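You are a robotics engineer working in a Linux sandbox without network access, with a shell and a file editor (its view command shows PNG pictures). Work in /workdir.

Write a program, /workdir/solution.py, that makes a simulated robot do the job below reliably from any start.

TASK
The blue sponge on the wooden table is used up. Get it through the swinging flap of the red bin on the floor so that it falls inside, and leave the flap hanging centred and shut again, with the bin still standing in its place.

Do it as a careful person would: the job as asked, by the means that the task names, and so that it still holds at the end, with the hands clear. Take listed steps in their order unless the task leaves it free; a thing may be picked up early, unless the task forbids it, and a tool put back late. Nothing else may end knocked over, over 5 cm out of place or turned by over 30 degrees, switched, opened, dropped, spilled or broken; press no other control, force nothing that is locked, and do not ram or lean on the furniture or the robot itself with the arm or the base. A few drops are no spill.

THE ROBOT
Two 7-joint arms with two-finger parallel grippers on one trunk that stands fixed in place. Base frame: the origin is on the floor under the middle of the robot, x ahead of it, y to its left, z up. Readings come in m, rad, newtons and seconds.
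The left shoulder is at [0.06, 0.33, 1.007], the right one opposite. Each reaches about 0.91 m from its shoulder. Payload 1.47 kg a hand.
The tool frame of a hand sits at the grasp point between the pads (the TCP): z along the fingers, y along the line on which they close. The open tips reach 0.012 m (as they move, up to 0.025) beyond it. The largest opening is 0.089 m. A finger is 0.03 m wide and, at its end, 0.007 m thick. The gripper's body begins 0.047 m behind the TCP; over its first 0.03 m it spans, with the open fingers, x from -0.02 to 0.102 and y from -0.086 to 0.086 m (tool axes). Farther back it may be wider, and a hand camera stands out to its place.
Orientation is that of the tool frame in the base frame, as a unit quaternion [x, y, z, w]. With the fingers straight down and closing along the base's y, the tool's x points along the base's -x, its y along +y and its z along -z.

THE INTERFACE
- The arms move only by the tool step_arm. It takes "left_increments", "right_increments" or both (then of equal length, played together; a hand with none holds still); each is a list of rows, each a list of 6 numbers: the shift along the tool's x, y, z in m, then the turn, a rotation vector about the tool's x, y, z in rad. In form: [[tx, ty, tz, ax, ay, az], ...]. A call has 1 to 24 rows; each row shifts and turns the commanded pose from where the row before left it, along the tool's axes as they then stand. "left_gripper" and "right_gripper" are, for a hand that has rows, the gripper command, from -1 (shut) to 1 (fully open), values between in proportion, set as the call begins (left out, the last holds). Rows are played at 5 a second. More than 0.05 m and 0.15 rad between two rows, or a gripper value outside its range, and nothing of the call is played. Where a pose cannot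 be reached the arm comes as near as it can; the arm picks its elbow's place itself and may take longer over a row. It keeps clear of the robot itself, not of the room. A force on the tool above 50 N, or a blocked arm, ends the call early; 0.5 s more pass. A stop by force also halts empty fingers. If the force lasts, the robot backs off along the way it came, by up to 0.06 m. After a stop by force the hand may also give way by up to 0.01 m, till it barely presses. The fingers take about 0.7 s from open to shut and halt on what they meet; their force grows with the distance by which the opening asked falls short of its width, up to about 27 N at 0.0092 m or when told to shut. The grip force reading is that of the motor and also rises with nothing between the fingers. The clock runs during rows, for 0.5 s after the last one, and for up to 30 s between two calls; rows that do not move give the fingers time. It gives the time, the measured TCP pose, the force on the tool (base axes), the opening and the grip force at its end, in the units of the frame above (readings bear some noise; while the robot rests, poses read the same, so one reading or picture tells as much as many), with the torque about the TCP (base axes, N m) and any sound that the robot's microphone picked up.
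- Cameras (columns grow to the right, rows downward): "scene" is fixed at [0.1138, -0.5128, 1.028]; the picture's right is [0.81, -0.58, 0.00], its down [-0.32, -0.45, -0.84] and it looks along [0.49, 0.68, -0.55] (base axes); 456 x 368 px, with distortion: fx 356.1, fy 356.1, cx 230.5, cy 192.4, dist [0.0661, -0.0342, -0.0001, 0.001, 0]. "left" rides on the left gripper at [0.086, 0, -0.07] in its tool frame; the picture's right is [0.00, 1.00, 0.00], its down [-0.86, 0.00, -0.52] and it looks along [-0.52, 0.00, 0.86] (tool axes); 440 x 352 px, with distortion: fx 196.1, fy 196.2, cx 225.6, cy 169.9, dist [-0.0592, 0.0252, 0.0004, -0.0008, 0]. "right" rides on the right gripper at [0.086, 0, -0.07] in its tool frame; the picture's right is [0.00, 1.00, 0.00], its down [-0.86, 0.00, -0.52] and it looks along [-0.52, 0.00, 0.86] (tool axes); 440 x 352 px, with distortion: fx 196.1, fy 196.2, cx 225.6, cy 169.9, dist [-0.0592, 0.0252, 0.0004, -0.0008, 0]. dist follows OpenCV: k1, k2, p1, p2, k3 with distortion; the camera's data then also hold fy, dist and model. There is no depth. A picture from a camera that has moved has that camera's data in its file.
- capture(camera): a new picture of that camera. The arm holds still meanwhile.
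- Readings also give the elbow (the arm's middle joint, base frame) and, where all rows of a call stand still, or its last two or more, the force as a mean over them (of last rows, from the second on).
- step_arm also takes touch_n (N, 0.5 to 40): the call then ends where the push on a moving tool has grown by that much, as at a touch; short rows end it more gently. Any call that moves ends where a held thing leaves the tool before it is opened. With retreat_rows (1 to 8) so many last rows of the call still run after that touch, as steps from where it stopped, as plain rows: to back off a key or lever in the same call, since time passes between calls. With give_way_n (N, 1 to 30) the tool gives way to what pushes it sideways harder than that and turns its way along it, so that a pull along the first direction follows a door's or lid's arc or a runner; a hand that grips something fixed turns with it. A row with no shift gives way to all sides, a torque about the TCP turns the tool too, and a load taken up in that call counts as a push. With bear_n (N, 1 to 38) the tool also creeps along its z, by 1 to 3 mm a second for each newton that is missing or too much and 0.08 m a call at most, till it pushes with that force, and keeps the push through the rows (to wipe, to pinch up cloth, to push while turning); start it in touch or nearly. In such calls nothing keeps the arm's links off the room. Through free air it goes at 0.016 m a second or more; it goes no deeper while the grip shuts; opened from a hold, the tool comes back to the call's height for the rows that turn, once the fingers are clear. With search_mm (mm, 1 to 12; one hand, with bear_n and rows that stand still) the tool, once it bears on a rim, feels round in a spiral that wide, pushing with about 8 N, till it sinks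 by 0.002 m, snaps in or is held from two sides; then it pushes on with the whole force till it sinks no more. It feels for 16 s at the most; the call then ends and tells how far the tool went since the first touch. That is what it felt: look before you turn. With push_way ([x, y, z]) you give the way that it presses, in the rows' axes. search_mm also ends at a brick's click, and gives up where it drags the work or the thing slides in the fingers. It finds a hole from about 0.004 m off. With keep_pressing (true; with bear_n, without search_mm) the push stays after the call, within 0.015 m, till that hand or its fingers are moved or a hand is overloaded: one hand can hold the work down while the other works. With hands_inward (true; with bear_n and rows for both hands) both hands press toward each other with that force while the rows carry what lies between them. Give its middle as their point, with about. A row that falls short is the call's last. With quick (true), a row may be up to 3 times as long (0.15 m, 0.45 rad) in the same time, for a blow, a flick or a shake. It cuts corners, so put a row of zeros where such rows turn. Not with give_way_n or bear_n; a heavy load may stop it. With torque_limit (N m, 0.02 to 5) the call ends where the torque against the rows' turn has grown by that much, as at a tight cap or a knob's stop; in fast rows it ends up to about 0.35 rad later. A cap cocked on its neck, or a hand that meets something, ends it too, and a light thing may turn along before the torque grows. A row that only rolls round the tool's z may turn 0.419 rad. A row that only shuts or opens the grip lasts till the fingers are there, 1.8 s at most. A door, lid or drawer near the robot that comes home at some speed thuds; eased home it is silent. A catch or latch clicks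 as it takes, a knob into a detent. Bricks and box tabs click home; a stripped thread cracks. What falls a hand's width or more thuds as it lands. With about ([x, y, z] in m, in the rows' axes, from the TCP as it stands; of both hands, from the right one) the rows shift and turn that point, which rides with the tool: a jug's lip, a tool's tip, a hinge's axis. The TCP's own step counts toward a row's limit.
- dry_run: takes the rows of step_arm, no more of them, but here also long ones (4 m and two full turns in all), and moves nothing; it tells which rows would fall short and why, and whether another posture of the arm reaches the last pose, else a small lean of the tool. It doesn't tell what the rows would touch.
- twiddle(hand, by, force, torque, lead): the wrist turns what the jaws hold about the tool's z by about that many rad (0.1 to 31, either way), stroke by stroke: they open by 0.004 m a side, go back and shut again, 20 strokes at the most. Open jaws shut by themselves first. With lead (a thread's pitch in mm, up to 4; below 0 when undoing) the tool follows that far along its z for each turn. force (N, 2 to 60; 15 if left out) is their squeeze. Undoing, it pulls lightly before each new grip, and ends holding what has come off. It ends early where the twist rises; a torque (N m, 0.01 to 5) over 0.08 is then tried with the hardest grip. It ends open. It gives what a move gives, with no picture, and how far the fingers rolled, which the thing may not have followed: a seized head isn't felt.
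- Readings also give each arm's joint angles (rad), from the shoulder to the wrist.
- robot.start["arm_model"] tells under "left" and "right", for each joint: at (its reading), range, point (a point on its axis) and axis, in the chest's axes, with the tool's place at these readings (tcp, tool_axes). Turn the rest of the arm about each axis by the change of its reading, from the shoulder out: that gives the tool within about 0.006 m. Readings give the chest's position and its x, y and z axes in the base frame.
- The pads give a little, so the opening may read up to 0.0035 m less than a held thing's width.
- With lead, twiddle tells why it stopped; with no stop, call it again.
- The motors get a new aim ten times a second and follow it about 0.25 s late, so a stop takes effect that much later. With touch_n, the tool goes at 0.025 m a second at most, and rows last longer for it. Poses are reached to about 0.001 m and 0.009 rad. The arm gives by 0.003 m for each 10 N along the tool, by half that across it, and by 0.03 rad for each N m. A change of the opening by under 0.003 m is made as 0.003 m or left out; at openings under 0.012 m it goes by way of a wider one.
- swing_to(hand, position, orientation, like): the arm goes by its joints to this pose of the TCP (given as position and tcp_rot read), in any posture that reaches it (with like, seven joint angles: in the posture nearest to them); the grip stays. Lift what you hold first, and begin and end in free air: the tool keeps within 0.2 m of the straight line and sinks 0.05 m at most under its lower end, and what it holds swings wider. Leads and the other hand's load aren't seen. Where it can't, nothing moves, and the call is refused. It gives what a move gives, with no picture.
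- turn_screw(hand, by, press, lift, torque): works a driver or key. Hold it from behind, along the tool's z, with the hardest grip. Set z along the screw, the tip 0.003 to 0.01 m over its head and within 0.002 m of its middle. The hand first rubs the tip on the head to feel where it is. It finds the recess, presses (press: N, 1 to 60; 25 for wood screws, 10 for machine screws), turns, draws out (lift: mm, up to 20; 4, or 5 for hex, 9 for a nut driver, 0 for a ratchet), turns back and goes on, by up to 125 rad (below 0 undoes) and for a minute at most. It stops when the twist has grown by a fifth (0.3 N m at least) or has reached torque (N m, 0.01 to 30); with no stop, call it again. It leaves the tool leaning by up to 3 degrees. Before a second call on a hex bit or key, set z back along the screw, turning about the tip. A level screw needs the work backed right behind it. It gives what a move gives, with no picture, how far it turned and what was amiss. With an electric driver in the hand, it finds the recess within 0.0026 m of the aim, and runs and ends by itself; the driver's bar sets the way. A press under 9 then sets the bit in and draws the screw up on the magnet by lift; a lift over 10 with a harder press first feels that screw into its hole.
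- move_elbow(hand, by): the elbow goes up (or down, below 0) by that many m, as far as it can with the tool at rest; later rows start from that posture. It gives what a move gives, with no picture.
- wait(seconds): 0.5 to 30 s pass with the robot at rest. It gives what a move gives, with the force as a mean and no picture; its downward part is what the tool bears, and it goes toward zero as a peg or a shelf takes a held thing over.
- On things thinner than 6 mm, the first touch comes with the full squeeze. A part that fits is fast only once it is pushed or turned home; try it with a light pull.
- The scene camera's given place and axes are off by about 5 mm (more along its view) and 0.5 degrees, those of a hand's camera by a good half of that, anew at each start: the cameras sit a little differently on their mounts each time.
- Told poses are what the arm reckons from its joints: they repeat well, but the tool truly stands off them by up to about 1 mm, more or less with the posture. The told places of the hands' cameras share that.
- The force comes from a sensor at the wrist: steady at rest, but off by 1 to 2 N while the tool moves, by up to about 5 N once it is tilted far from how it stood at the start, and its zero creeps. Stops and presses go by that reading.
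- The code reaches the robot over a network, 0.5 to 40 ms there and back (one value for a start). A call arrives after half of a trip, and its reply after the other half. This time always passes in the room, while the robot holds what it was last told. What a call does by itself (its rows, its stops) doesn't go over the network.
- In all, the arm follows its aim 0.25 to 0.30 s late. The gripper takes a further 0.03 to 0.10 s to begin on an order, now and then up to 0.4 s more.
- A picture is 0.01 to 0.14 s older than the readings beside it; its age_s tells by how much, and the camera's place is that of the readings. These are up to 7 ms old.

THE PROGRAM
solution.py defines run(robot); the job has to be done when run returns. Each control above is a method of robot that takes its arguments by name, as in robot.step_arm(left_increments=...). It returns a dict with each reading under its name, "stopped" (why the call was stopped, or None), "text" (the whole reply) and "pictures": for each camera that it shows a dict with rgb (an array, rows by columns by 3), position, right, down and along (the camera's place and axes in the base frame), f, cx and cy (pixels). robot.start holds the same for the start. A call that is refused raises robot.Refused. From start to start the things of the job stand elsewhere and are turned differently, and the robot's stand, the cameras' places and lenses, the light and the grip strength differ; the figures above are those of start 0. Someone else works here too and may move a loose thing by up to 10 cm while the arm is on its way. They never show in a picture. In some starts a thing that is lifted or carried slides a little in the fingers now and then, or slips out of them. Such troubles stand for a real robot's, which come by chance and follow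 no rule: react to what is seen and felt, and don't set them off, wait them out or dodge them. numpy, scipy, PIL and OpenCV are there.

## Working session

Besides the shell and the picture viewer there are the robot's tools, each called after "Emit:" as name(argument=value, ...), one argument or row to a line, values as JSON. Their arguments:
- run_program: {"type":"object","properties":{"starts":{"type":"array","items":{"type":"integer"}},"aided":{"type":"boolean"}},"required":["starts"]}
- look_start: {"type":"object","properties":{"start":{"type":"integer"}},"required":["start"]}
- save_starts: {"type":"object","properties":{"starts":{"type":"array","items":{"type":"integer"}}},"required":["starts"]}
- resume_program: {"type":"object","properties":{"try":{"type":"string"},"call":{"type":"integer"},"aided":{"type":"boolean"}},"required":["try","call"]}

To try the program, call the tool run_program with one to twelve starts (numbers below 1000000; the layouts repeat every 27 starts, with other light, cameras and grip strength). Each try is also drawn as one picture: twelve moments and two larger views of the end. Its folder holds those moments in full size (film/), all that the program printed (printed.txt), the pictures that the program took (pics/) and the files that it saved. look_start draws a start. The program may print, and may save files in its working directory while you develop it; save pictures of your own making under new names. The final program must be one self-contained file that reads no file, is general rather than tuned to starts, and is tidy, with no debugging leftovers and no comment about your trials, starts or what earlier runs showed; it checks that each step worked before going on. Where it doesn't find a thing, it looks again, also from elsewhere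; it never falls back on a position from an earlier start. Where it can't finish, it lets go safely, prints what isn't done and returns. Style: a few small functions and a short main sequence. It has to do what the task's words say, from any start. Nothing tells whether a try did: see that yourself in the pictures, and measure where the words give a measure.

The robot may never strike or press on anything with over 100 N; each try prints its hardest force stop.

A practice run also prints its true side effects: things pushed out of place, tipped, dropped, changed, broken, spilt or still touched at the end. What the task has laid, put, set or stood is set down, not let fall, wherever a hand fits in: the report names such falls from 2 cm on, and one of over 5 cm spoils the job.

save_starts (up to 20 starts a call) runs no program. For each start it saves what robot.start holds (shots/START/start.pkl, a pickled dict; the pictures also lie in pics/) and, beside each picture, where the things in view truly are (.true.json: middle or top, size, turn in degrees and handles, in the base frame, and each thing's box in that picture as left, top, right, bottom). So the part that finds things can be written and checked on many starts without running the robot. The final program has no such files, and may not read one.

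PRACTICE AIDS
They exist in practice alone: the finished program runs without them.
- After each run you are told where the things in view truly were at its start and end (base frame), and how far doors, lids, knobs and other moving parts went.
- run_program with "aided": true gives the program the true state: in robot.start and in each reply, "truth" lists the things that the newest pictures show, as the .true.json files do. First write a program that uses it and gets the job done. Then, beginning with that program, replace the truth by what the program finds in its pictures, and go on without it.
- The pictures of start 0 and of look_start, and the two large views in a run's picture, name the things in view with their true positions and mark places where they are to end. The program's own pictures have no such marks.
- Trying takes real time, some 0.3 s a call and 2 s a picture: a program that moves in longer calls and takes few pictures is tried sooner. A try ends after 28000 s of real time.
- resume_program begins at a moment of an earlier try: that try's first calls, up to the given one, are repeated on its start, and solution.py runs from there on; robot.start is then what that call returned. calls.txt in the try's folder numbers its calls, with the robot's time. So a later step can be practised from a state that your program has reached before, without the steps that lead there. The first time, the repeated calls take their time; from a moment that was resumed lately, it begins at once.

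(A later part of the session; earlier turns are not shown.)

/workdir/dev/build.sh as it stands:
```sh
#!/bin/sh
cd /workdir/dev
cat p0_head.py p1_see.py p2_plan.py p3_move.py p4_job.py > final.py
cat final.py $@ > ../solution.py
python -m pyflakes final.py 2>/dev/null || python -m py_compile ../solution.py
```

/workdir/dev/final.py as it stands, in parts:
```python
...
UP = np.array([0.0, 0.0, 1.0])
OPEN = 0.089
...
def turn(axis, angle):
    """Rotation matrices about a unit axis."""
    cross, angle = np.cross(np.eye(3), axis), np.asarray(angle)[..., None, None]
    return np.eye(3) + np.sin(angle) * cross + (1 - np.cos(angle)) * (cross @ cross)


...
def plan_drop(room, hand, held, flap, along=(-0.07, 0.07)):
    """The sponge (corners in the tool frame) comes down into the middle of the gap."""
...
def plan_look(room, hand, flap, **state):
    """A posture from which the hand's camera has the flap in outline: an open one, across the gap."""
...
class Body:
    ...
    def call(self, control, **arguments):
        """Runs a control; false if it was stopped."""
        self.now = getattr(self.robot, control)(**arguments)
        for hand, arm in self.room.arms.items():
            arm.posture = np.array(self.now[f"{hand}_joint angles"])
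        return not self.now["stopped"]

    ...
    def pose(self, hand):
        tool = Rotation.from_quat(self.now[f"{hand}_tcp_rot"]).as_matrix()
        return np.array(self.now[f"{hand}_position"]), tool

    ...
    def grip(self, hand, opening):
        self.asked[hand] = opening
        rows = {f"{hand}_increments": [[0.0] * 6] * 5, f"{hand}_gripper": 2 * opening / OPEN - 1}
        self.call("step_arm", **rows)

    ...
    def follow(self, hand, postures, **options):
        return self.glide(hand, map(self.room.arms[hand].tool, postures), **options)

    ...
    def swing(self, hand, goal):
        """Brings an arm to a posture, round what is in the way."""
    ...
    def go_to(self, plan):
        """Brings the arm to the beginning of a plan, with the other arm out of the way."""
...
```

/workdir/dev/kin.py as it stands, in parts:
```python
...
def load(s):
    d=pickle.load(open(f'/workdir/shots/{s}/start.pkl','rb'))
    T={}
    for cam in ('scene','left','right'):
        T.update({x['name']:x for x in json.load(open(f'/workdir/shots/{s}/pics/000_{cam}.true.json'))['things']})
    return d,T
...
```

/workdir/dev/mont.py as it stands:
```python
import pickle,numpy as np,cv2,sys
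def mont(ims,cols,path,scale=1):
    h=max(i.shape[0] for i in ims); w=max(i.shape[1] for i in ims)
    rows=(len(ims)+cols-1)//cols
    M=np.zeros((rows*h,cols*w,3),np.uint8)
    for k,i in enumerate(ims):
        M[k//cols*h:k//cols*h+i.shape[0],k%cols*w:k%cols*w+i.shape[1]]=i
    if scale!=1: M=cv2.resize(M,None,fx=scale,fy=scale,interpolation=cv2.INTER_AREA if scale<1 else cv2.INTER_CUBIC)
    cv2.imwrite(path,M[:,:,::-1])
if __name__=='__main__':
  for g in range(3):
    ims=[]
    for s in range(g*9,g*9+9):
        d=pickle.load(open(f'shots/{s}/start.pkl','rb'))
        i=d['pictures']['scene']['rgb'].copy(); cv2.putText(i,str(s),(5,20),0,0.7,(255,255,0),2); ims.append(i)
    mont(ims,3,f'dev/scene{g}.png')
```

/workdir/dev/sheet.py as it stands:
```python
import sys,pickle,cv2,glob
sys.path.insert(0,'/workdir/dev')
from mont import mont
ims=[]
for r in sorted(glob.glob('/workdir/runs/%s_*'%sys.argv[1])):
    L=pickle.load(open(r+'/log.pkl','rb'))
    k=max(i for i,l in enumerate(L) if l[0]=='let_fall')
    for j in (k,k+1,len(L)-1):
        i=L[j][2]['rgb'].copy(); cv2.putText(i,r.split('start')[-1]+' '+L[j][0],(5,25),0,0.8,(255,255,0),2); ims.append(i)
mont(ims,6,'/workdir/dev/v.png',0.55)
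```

Emit:
run_program(
  starts=[122,123,124,125,126,127,128,129,130,131,132,133],
)

```text
start 122: the program ran to its end; ended at 215 s after 114 calls; force stops 0; side effects: none; picture: runs/016_start122/film.png
truly, at the start (base frame, m): sponge middle [0.65, 0.32, 0.838]; oily rag bin middle [0.539, -0.096, 0.249], turned 49.0 degrees; drum pump crank middle [0.679, -0.4, 0.789], turned to 0.0 degrees (shut 0.0, open 360.0); polishing compound middle [0.835, 0.32, 0.834], turned -90.0 degrees; oily rag bin flap middle [0.541, -0.098, 0.456], turned to 0.0 degrees (shut 0.0, open -62.0); polishing compound middle [0.895, 0.32, 0.834], turned -90.0 degrees
truly, at the end (base frame, m): oily rag bin middle [0.539, -0.096, 0.249], turned 49.0 degrees; oily rag bin flap middle [0.541, -0.098, 0.456], turned to -1.0 degrees (shut 0.0, open -62.0)
truly, parts that move: drum pump crank turns from 0 (shut) to 360 (open) degrees: 0 at the start, 0 to 0 on the way, 0 at the end; oily rag bin flap turns from 0 (shut) to -62 (open) degrees: 0 at the start, -59.2 to 0 on the way, -1 at the end
[4] table (445 200 0.1) 0.81
[4] bin (542 -96 49.3 6.2) 0.72
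[4] sponge (653 320 90.2) 0.035 [0.85 0.4  0.3 ]
[5] bin (543 -96 49.1 0.4) 0.79
[5]   push right -3.5 aim -58.0
[6] bin (541 -97 49.3 -60.1) 0.82
[7] sponge (649 323 90.0) 0.035 [0.81 0.36 0.64]
[8] sponge (649 324 90.0) 0.035 [0.81 0.39 0.64]
[10]   picked left -4.3 opening 0.0300
[12] bin (545 -101 49.7 -59.5) 0.84
[12]   push right -3.4 aim -3.0
[13] bin (542 -96 49.5 -6.2) 0.77
[13]   push right -3.4 aim 3.2
[14] bin (541 -97 49.4 -1.4) 0.79
clock 215.3

start 123: the program ran to its end; ended at 183 s after 96 calls; force stops 0; side effects: none; picture: runs/016_start123/film.png
truly, at the start (base frame, m): sponge middle [0.6, 0.37, 0.838]; oily rag bin middle [0.506, 0.037, 0.249], turned -116.0 degrees; drum pump crank middle [0.629, -0.35, 0.789], turned to 0.0 degrees (shut 0.0, open 360.0); oily rag bin flap middle [0.504, 0.038, 0.456], turned to 0.0 degrees (shut 0.0, open -62.0)
truly, at the end (base frame, m): oily rag bin middle [0.506, 0.037, 0.249], turned -116.0 degrees; oily rag bin flap middle [0.504, 0.038, 0.456], turned to 0.2 degrees (shut 0.0, open -62.0)
truly, parts that move: drum pump crank turns from 0 (shut) to 360 (open) degrees: 0 at the start, 0 to 0 on the way, 0 at the end; oily rag bin flap turns from 0 (shut) to -62 (open) degrees: 0 at the start, 0 to 58.1 on the way, 0.2 at the end
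[4] table (384 246 -0.2) 0.62
[4] bin (507 40 63.7 -5.8) 0.81
[4] sponge (600 371 89.9) 0.035 [0.94 0.37 0.3 ]
[5] bin (508 38 63.4 0.1) 0.82
[5]   push left -3.5 aim -58.0
[6] bin (508 38 63.3 -57.6) 0.76
[7] sponge (599 369 89.8) 0.035 [0.84 0.42 0.64]
[9]   picked left -4.3 opening 0.0317
[11] bin (507 37 63.5 -57.6) 0.81
[11]   push left -3.4 aim -3.0
[12] bin (509 38 63.5 -4.5) 0.80
[12]   push left -3.4 aim 1.5
[13] bin (508 38 63.5 -0.1) 0.79
clock 183.4

start 124: the program ran to its end; ended at 193 s after 100 calls; force stops 0; side effects: none; picture: runs/016_start124/film.png
truly, at the start (base frame, m): sponge middle [0.65, 0.27, 0.838]; oily rag bin middle [0.426, 0.028, 0.249], turned 0.0 degrees; oily rag bin flap middle [0.426, 0.026, 0.456], turned to 0.0 degrees (shut 0.0, open -62.0)
truly, at the end (base frame, m): oily rag bin middle [0.426, 0.028, 0.249], turned 0.0 degrees; oily rag bin flap middle [0.426, 0.026, 0.456], turned to 0.6 degrees (shut 0.0, open -62.0)
truly, parts that move: oily rag bin flap turns from 0 (shut) to -62 (open) degrees: 0 at the start, 0 to 58.2 on the way, 0.6 at the end; drum pump crank turns from 0 (shut) to 360 (open) degrees: 0 at the start, 0 to 0 on the way, 0 at the end
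[4] table (446 150 -0.1) 0.63
[4] bin (426 29 0.1 -0.6) 0.75
[4] sponge (650 271 89.6) 0.035 [0.81 0.37 0.29]
[5] bin (424 25 0.1 0.5) 0.83
[5]   push right -3.5 aim 58.0
[6] bin (422 26 0.4 58.7) 0.87
[7] sponge (649 268 89.8) 0.035 [0.83 0.43 0.64]
[9]   picked left -4.3 opening 0.0293
[11] bin (428 28 0.5 58.2) 0.83
[11]   push left -3.4 aim 3.0
[12] bin (425 29 0.4 3.4) 0.85
[12]   push left -3.4 aim -0.4
[13] bin (426 29 0.5 1.2) 0.85
clock 193.1

start 125: the program ran to its end; ended at 189 s after 100 calls; force stops 0; side effects: none; picture: runs/016_start125/film.png
truly, at the start (base frame, m): sponge middle [0.6, 0.32, 0.838]; oily rag bin middle [0.787, 0.037, 0.249], turned -35.0 degrees; drum pump crank middle [0.629, -0.4, 0.789], turned to 0.0 degrees (shut 0.0, open 360.0)
truly, at the end (base frame, m): oily rag bin middle [0.787, 0.037, 0.249], turned -35.0 degrees; oily rag bin flap middle [0.786, 0.035, 0.456], turned to -0.3 degrees (shut 0.0, open -62.0); drum pump crank middle [0.629, -0.4, 0.789], turned to 0.0 degrees (shut 0.0, open 360.0); polishing compound middle [0.785, 0.32, 0.834], turned -90.0 degrees
truly, parts that move: drum pump crank turns from 0 (shut) to 360 (open) degrees: 0 at the start, 0 to 0 on the way, 0 at the end; oily rag bin flap turns from 0 (shut) to -62 (open) degrees: 0 at the start, -0.3 to 52.5 on the way, -0.3 at the end
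[4] table (383 195 -0.3) 0.72
[4] bin (783 35 144.5 1.0) 0.66
[4] sponge (598 318 89.7) 0.035 [0.9  0.28 0.29]
[5] bin (785 37 144.7 -0.6) 0.84
[5]   push left -4.9 aim -58.0
[6] bin (785 36 144.7 -52.5) 0.85
[7] sponge (597 317 89.8) 0.035 [0.8  0.39 0.62]
[9]   picked left -4.3 opening 0.0293
[11] bin (784 38 144.8 -52.5) 0.86
[11]   push left -4.7 aim -3.0
[12] bin (782 38 144.8 -5.0) 0.86
[12]   push left -4.7 aim 2.0
[13] bin (785 37 144.7 0.2) 0.86
clock 188.7

start 126: the program ran to its end; ended at 192 s after 102 calls; force stops 0; side effects: none; picture: runs/016_start126/film.png
truly, at the start (base frame, m): sponge middle [0.6, 0.37, 0.838]; oily rag bin middle [0.62, 0.03, 0.249], turned -178.0 degrees; drum pump crank middle [0.629, -0.35, 0.789], turned to 0.0 degrees (shut 0.0, open 360.0); oily rag bin flap middle [0.62, 0.032, 0.456], turned to 0.0 degrees (shut 0.0, open -62.0)
truly, at the end (base frame, m): oily rag bin middle [0.62, 0.03, 0.249], turned -178.0 degrees; oily rag bin flap middle [0.62, 0.032, 0.456], turned to 0.1 degrees (shut 0.0, open -62.0); drum pump crank middle [0.629, -0.35, 0.789], turned to 0.0 degrees (shut 0.0, open 360.0)
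truly, parts that move: drum pump crank turns from 0 (shut) to 360 (open) degrees: 0 at the start, 0 to 0 on the way, 0 at the end; oily rag bin flap turns from 0 (shut) to -62 (open) degrees: 0 at the start, -57.6 to 0.1 on the way, 0.1 at the end
[4] table (387 244 -0.1) 0.64
[4] bin (622 29 1.5 -3.8) 0.59
[4] sponge (599 371 90.4) 0.035 [0.94 0.39 0.29]
[5] bin (622 37 1.6 -0.7) 0.77
[5]   push right -3.8 aim 58.0
[6] bin (622 37 1.5 57.8) 0.79
[7] sponge (598 370 90.0) 0.035 [0.84 0.42 0.64]
[9]   picked left -4.3 opening 0.0314
[11] bin (619 35 1.6 57.6) 0.79
[11]   push left -3.4 aim 3.0
[12] bin (619 34 1.6 6.9) 0.75
[12]   push left -3.4 aim -3.9
[13] bin (621 33 1.7 -1.1) 0.75
clock 191.6

start 127: the program ran to its end; ended at 205 s after 107 calls; force stops 0; side effects: none; picture: runs/016_start127/film.png
truly, at the start (base frame, m): sponge middle [0.6, 0.32, 0.838]; oily rag bin middle [0.735, 0.043, 0.249], turned -154.0 degrees; drum pump crank middle [0.629, -0.4, 0.789], turned to 0.0 degrees (shut 0.0, open 360.0)
truly, at the end (base frame, m): sponge middle [0.725, 0.082, 0.022]; oily rag bin middle [0.735, 0.043, 0.249], turned -154.0 degrees; oily rag bin flap middle [0.734, 0.045, 0.456], turned to -1.2 degrees (shut 0.0, open -62.0); abrasive pad middle [0.47, 0.7, 0.831]; blunt centre punch middle [0.625, 0.55, 0.826], turned -88.0 degrees
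truly, parts that move: drum pump crank turns from 0 (shut) to 360 (open) degrees: 0 at the start, 0 to 0 on the way, 0 at the end; oily rag bin flap turns from 0 (shut) to -62 (open) degrees: 0 at the start, -1.2 to 61.3 on the way, -1.2 at the end
[4] table (386 199 -0.2) 0.62
[4] bin (736 39 25.8 -5.0) 0.64
[4] sponge (602 321 89.5) 0.035 [0.85 0.48 0.33]
[5] bin (730 46 26.0 -0.9) 0.78
[5]   push left -4.5 aim -58.0
[6] bin (731 48 25.8 -61.6) 0.67
[7] sponge (602 325 89.8) 0.035 [0.82 0.41 0.66]
[9]   picked left -4.3 opening 0.0290
[11] bin (729 47 25.9 -61.6) 0.77
[11]   push right -3.5 aim -3.0
[12] bin (734 45 25.4 -3.8) 0.78
[12]   push right -3.5 aim 0.8
[13] bin (735 46 25.2 0.2) 0.78
clock 204.7

start 128: the program ran to its end; ended at 230 s after 128 calls; force stops 0; side effects: none; picture: runs/016_start128/film.png
truly, at the start (base frame, m): sponge middle [0.933, 0.014, 0.838]; oily rag bin middle [0.467, 0.006, 0.249], turned -152.0 degrees; oily rag bin flap middle [0.466, 0.008, 0.456], turned to 0.0 degrees (shut 0.0, open -62.0); drum pump crank middle [0.445, -0.516, 0.789], turned to 0.0 degrees (shut 0.0, open 360.0)
truly, at the end (base frame, m): oily rag bin middle [0.467, 0.006, 0.249], turned -153.0 degrees; oily rag bin flap middle [0.466, 0.009, 0.456], turned to -1.5 degrees (shut 0.0, open -62.0); drum pump crank middle [0.445, -0.516, 0.789], turned to 0.0 degrees (shut 0.0, open 360.0)
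truly, parts that move: oily rag bin flap turns from 0 (shut) to -62 (open) degrees: 0 at the start, -58.9 to 0 on the way, -1.5 at the end; drum pump crank turns from 0 (shut) to 360 (open) degrees: 0 at the start, 0 to 0 on the way, 0 at the end
[4] table (698 77 -44.9) 0.56
[4] bin (465 7 27.6 -6.1) 0.88
[4] sponge (934 12 45.2) 0.035 [0.78 0.3  0.19]
[5] bin (468 7 27.4 0.4) 0.87
[5]   push right -3.6 aim 58.0
[6] bin (468 7 27.4 59.2) 0.81
[7] sponge (930 15 44.6) 0.035 [0.78 0.37 0.27]
[10] sponge (839 60 59.3) 0.035 [0.9  0.48 0.63]
[11] sponge (839 59 59.3) 0.035 [0.84 0.14 0.35]
[13]   picked right -7.3 opening 0.0296
[14] bin_in_place True 0.41
[15] bin (469 6 27.2 59.5) 0.81
[15]   push left -3.4 aim 3.0
[16] bin (464 7 27.7 2.7) 0.82
[16]   push left -3.4 aim 0.3
[17] bin (465 6 27.9 0.1) 0.79
clock 229.9

start 129: the program ran to its end; ended at 174 s after 91 calls; force stops 0; side effects: none; picture: runs/016_start129/film.png
truly, at the start (base frame, m): sponge middle [0.6, 0.37, 0.838]; oily rag bin middle [0.38, 0.057, 0.249], turned 87.0 degrees; drum pump crank middle [0.629, -0.35, 0.789], turned to 0.0 degrees (shut 0.0, open 360.0); oily rag bin flap middle [0.382, 0.057, 0.456], turned to 0.0 degrees (shut 0.0, open -62.0)
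truly, at the end (base frame, m): oily rag bin middle [0.38, 0.057, 0.249], turned 87.0 degrees; oily rag bin flap middle [0.382, 0.057, 0.456], turned to 0.3 degrees (shut 0.0, open -62.0); drum pump crank middle [0.629, -0.35, 0.789], turned to 0.0 degrees (shut 0.0, open 360.0)
truly, parts that move: drum pump crank turns from 0 (shut) to 360 (open) degrees: 0 at the start, 0 to 0 on the way, 0 at the end; oily rag bin flap turns from 0 (shut) to -62 (open) degrees: 0 at the start, 0 to 56.5 on the way, 0.3 at the end
[4] table (383 244 -0.6) 0.64
[4] bin (381 61 87.0 5.6) 0.75
[4] sponge (601 369 89.5) 0.035 [0.9  0.41 0.28]
[5] bin (381 58 86.1 -0.4) 0.68
[5]   push left -3.6 aim 58.0
[6] bin (382 59 86.4 56.6) 0.60
[7] sponge (599 374 89.4) 0.035 [0.84 0.28 0.64]
[9]   picked left -4.3 opening 0.0300
[11] bin (382 59 86.1 56.4) 0.61
[11]   push left -3.4 aim 3.0
[12] bin (382 59 86.3 4.3) 0.67
[12]   push left -3.4 aim -1.3
[13] bin (382 59 86.2 0.9) 0.66
clock 173.6

start 130: the program ran to its end; ended at 200 s after 104 calls; force stops 0; side effects: none; picture: runs/016_start130/film.png
truly, at the start (base frame, m): sponge middle [0.481, 0.58, 0.838]; oily rag bin middle [0.584, 0.003, 0.249], turned -67.0 degrees; oily rag bin flap middle [0.582, 0.002, 0.456], turned to 0.0 degrees (shut 0.0, open -62.0)
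truly, at the end (base frame, m): oily rag bin middle [0.584, 0.003, 0.249], turned -67.0 degrees; oily rag bin flap middle [0.582, 0.002, 0.456], turned to -0.2 degrees (shut 0.0, open -62.0)
truly, parts that move: oily rag bin flap turns from 0 (shut) to -62 (open) degrees: 0 at the start, -0.2 to 58.3 on the way, -0.2 at the end; drum pump crank turns from 0 (shut) to 360 (open) degrees: 0 at the start, 0 to 0 on the way, 0 at the end
[4] table (415 344 45.1) 0.81
[4] bin (586 1 113.6 -5.0) 0.85
[4] sponge (481 580 135.4) 0.035 [0.93 0.43 0.47]
[5] bin (587 5 113.4 -0.5) 0.81
[5]   push right -3.6 aim -58.0
[6] bin (592 5 113.4 -58.0) 0.78
[7] sponge (481 581 135.1) 0.035 [0.84 0.42 0.63]
[9]   picked left -4.3 opening 0.0297
[11] bin (587 2 113.5 -58.1) 0.81
[11]   push left -3.4 aim -3.0
[12] bin (587 3 113.5 -6.0) 0.79
[12]   push left -3.4 aim 3.0
[13] bin (587 3 113.6 0.2) 0.80
clock 199.5

start 131: the program ran to its end; ended at 195 s after 105 calls; force stops 0; side effects: none; picture: runs/016_start131/film.png
truly, at the start (base frame, m): sponge middle [0.65, 0.32, 0.838]; oily rag bin middle [0.494, -0.129, 0.249], turned -4.0 degrees; drum pump crank middle [0.679, -0.4, 0.789], turned to 0.0 degrees (shut 0.0, open 360.0); oily rag bin flap middle [0.494, -0.132, 0.456], turned to 0.0 degrees (shut 0.0, open -62.0)
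truly, at the end (base frame, m): oily rag bin middle [0.494, -0.129, 0.249], turned -4.0 degrees; oily rag bin flap middle [0.494, -0.132, 0.456], turned to -1.0 degrees (shut 0.0, open -62.0)
truly, parts that move: drum pump crank turns from 0 (shut) to 360 (open) degrees: 0 at the start, 0 to 0 on the way, 0 at the end; oily rag bin flap turns from 0 (shut) to -62 (open) degrees: 0 at the start, -57.8 to 0 on the way, -1 at the end
[4] table (448 199 -0.1) 0.83
[4] bin (495 -130 -3.8 0.1) 0.87
[4] sponge (651 321 89.9) 0.035 [0.94 0.35 0.33]
[5] bin (497 -129 -4.0 0.2) 0.84
[5]   push right -3.5 aim -58.0
[6] bin (497 -128 -3.6 -58.1) 0.80
[7] sponge (649 316 89.8) 0.035 [0.83 0.31 0.64]
[8] sponge (649 316 89.8) 0.035 [0.83 0.42 0.65]
[10]   picked left -4.3 opening 0.0295
[12] bin (496 -127 -3.8 -57.6) 0.82
[12]   push left -3.4 aim -3.0
[13] bin (497 -129 -4.3 -3.0) 0.89
[13]   push left -3.4 aim 0.0
[14] bin (497 -128 -3.9 -1.0) 0.86
clock 195.2

start 132: the program ran to its end; ended at 193 s after 99 calls; force stops 0; side effects: none; picture: runs/016_start132/film.png
truly, at the start (base frame, m): sponge middle [0.4, 0.52, 0.838]; oily rag bin middle [0.601, 0.236, 0.249], turned 48.0 degrees; polishing compound middle [0.585, 0.52, 0.834], turned -90.0 degrees; oily rag bin flap middle [0.603, 0.234, 0.456], turned to 0.0 degrees (shut 0.0, open -62.0)
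truly, at the end (base frame, m): oily rag bin middle [0.601, 0.236, 0.249], turned 48.0 degrees; oily rag bin flap middle [0.602, 0.235, 0.455], turned to 1.7 degrees (shut 0.0, open -62.0); drum pump crank middle [0.429, -0.2, 0.789], turned to 0.0 degrees (shut 0.0, open 360.0); polishing compound middle [0.645, 0.52, 0.834], turned -90.0 degrees; polishing compound middle [0.585, 0.52, 0.834], turned -90.0 degrees; polishing compound middle [0.705, 0.52, 0.834], turned -90.0 degrees
truly, parts that move: oily rag bin flap turns from 0 (shut) to -62 (open) degrees: 0 at the start, -56.1 to 1.7 on the way, 1.7 at the end; drum pump crank turns from 0 (shut) to 360 (open) degrees: 0 at the start, 0 to 0 on the way, 0 at the end
[4] table (183 400 -0.1) 0.68
[4] bin (601 238 48.0 5.4) 0.72
[4] sponge (400 521 90.1) 0.035 [0.88 0.5  0.14]
[5] bin (602 241 47.9 -0.8) 0.56
[5]   push left -3.6 aim -58.0
[6] bin (601 230 48.0 -56.2) 0.78
[7] sponge (396 517 89.8) 0.035 [0.83 0.41 0.65]
[9]   picked left -4.3 opening 0.0320
[11] bin (601 230 47.9 -56.1) 0.82
[11]   push left -3.4 aim -3.0
[12] bin (603 241 47.6 -5.8) 0.60
[12]   push left -3.4 aim 2.8
[13] bin (602 241 47.8 1.1) 0.60
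clock 192.7

start 133: the program ran to its end; ended at 200 s after 104 calls; force stops 0; side effects: none; picture: runs/016_start133/film.png
truly, at the start (base frame, m): sponge middle [0.764, 0.509, 0.838]; oily rag bin middle [0.762, 0.001, 0.249], turned 7.0 degrees; oily rag bin flap middle [0.762, -0.002, 0.456], turned to 0.0 degrees (shut 0.0, open -62.0); abrasive pad middle [0.403, 0.686, 0.831]
truly, at the end (base frame, m): sponge middle [0.822, 0.065, 0.054]; oily rag bin middle [0.762, 0.001, 0.249], turned 7.0 degrees; oily rag bin flap middle [0.762, -0.002, 0.456], turned to -0.3 degrees (shut 0.0, open -62.0); abrasive pad middle [0.403, 0.686, 0.831]
truly, parts that move: oily rag bin flap turns from 0 (shut) to -62 (open) degrees: 0 at the start, -58.1 to 0 on the way, -0.3 at the end
[4] table (701 275 45.1) 0.78
[4] bin (762 0 6.6 4.2) 0.86
[4] sponge (765 511 134.7) 0.035 [0.85 0.39 0.29]
[5] bin (761 5 6.9 0.3) 0.87
[5]   push left -4.4 aim -58.0
[6] bin (763 6 6.7 -58.8) 0.87
[7] sponge (765 507 135.0) 0.035 [0.9  0.46 0.61]
[9]   picked left -4.9 opening 0.0307
[11] bin (760 4 7.3 -58.4) 0.78
[11]   push right -3.5 aim -3.0
[12] bin (759 3 6.7 -4.0) 0.85
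[12]   push right -3.5 aim 1.0
[13] bin (758 3 6.7 -1.1) 0.85
clock 199.8
```

```bash
cd /workdir; python dev/sheet.py 016
```

```text
(no output)
```

View /workdir/dev/v.png

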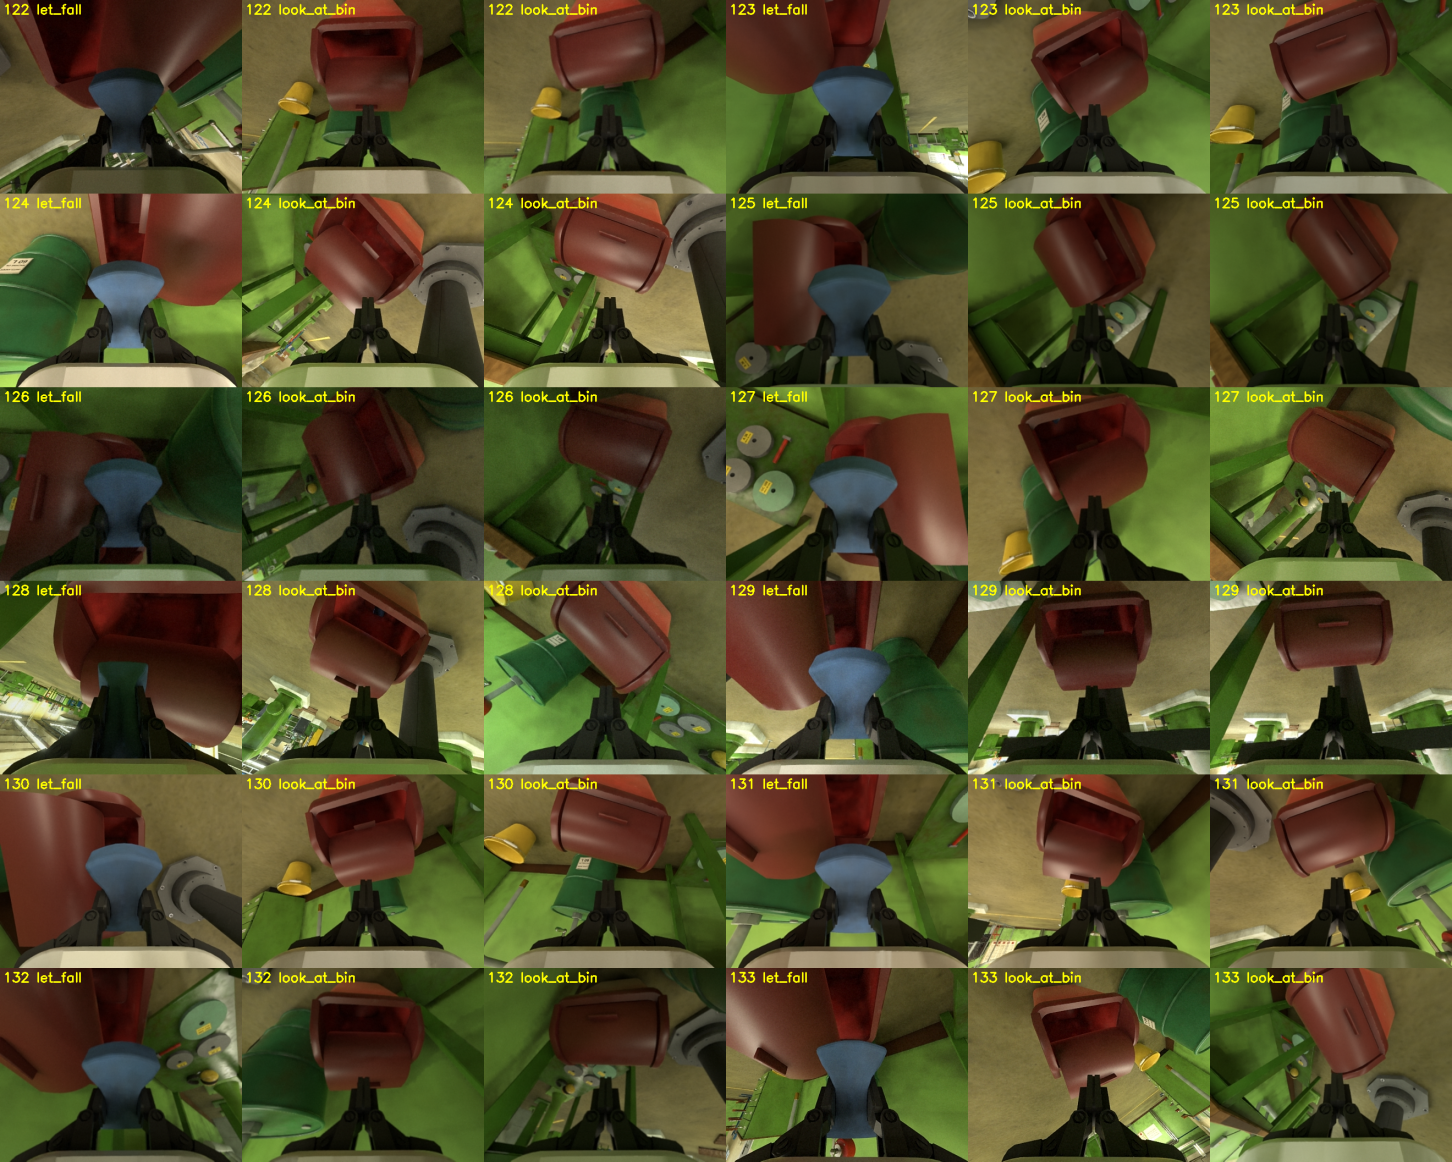

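View /workdir/runs/016_start128/film.png

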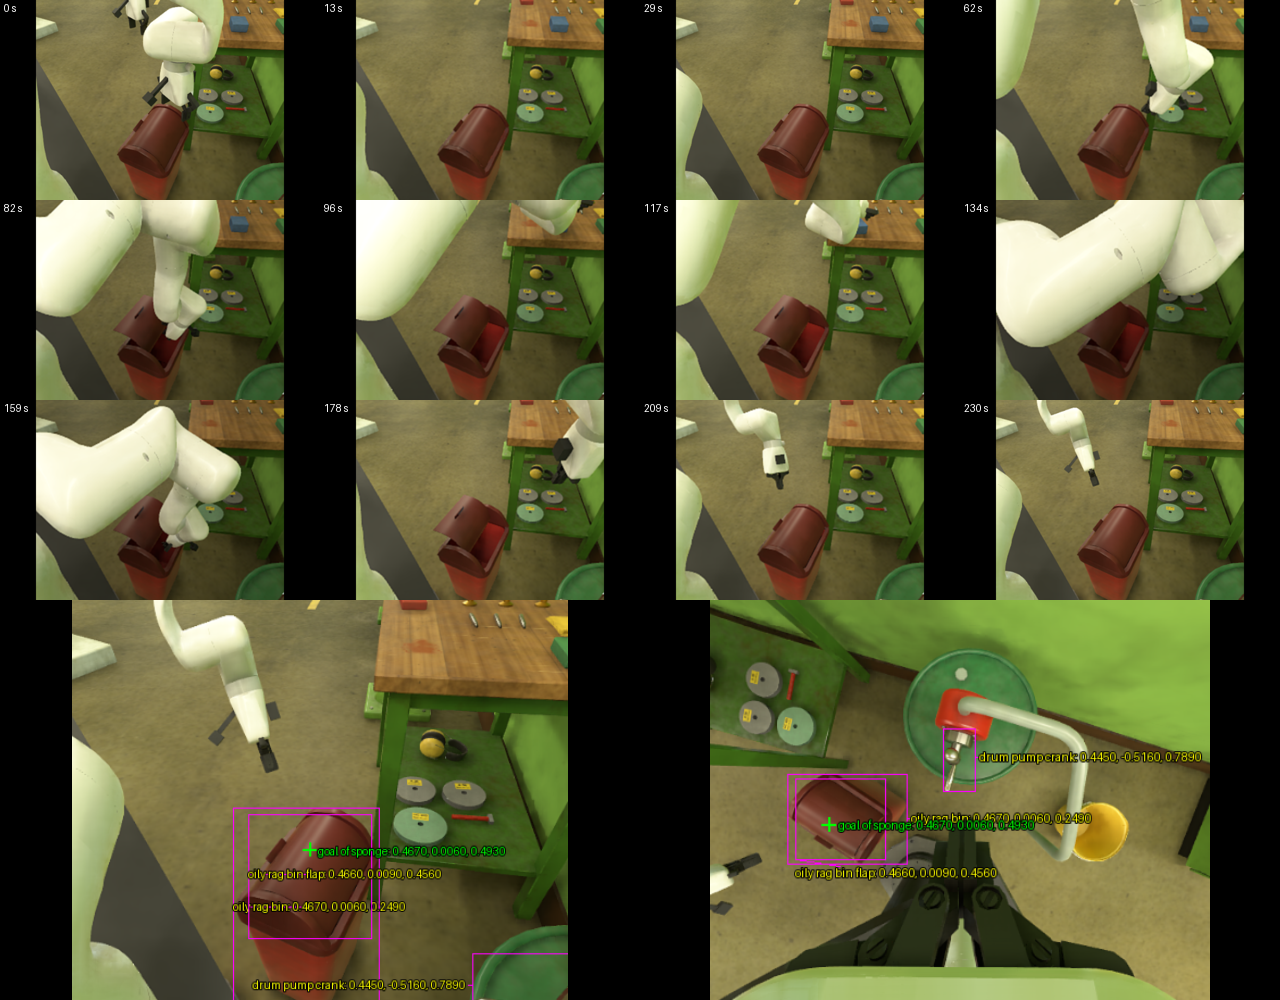

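```bash
cd /workdir/dev; cat > p8_faults.py <<'E'

# FAULT INJECTION (dev only)
def _raw_slip(body,hand):
    for o in (0.08,body.asked[hand]): body.call('step_arm',**{f'{hand}_increments':[[0.]*6]*5,f'{hand}_gripper':2*o/OPEN-1})
    print('FAULT slip at',body.pose(hand)[0])
def _once(name,make,obj=None):
    real=globals()[name] if obj is None else getattr(obj,name);done=[]
    def g(*a,**k): return make(real,done,*a,**k)
    if obj is None: globals()[name]=g
    else: setattr(obj,name,g)
def f_moved(d):
    def m(real,done,body,sp):
        if not done: done.append(1);sp=sp._replace(place=sp.place+d);print('FAULT believed',sp.place)
        return real(body,sp)
    _once('pick_up',m)
def f_late(d):
    def m(real,done,views,table):
        r=real(views,table)
        if len(views)==1 and r and len(done)<2: done.append(1);r=r._replace(place=r.place+d);print('FAULT late',r.place)
        return r
    _once('see_sponge',m)
def f_slip_table():
    def m(real,done,body,hand,held):
        if not done: done.append(1);_raw_slip(body,hand)
        return real(body,hand,held)
    _once('let_fall',m)
def f_slip_floor():
    def m(real,done,body,hand,held):
        if not done: done.append(1);body.swing(hand,plan_look(body.room,hand,0,loaded=True).path[0]);_raw_slip(body,hand)
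        return real(body,hand,held)
    _once('let_fall',m)
def f_lodge():
    def m(real,done,body,hand,held):
        if done: return real(body,hand,held)
        done.append(1);plan=plan_drop(body.room,hand,held@turn(UP,np.pi/2),body.room.bin[3]);body.go_to(plan)
        body.follow(hand,plan.path[1:],touch_n=2);body.grip(hand,OPEN);body.follow(hand,plan.path[:1]);print('FAULT lodged');return True
    _once('let_fall',m)
def f_refuse():
    def m(real,done,self,control,**a):
        if control=='swing_to':
            done.append(1)
            if len(done)%5==0: raise self.robot.Refused('fake')
        return real(self,control,**a)
    _once('call',m,Body)
def f_nodrop():
    def m(real,done,view,place): return False
    _once('bin_in_place',m)
def f_binmoved(d):
    def m(real,done,body,hand):
        if len(done)==WHEN: body.room.bin=body.room.bin+d;print('FAULT bin believed',body.room.bin)
        done.append(1);return real(body,hand)
    WHEN=0
    _once('look_at_bin',m)
_run2=run
def run(robot):
    p=np.r_[robot.start['left_position'],robot.start['right_position']]
    k=min(KEYS,key=lambda k:np.linalg.norm(np.array(KEYS[k])-p));print('layout',k);FAULTS[k]()
    _run2(robot)
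E
python - <<'E'
import sys;sys.path.insert(0,'/workdir/dev')
from kin import load
K={s:[round(x,3) for x in (*load(s)[0]['left_position'],*load(s)[0]['right_position'])] for s in range(27)}
open('/workdir/dev/keys.py','w').write('KEYS=%r\n'%K)
E
cat > fsel.py <<'E'
FAULTS={0:lambda:f_moved([0,.1,0]),2:lambda:f_moved([0,-.1,.5]),3:lambda:f_moved([-.1,0,-.4]),4:lambda:f_late([.035,.01,0]),5:lambda:f_late([0,.04,0]),
6:f_slip_table,20:f_slip_table,7:f_slip_floor,10:f_lodge,13:f_lodge,11:f_refuse,12:f_nodrop,14:lambda:f_binmoved([.07,.07,.3,0])}
E
./build.sh p9_debug.py p8_faults.py keys.py fsel.py; rm -rf /workdir/__pycache__
```

```text
(no output)
```

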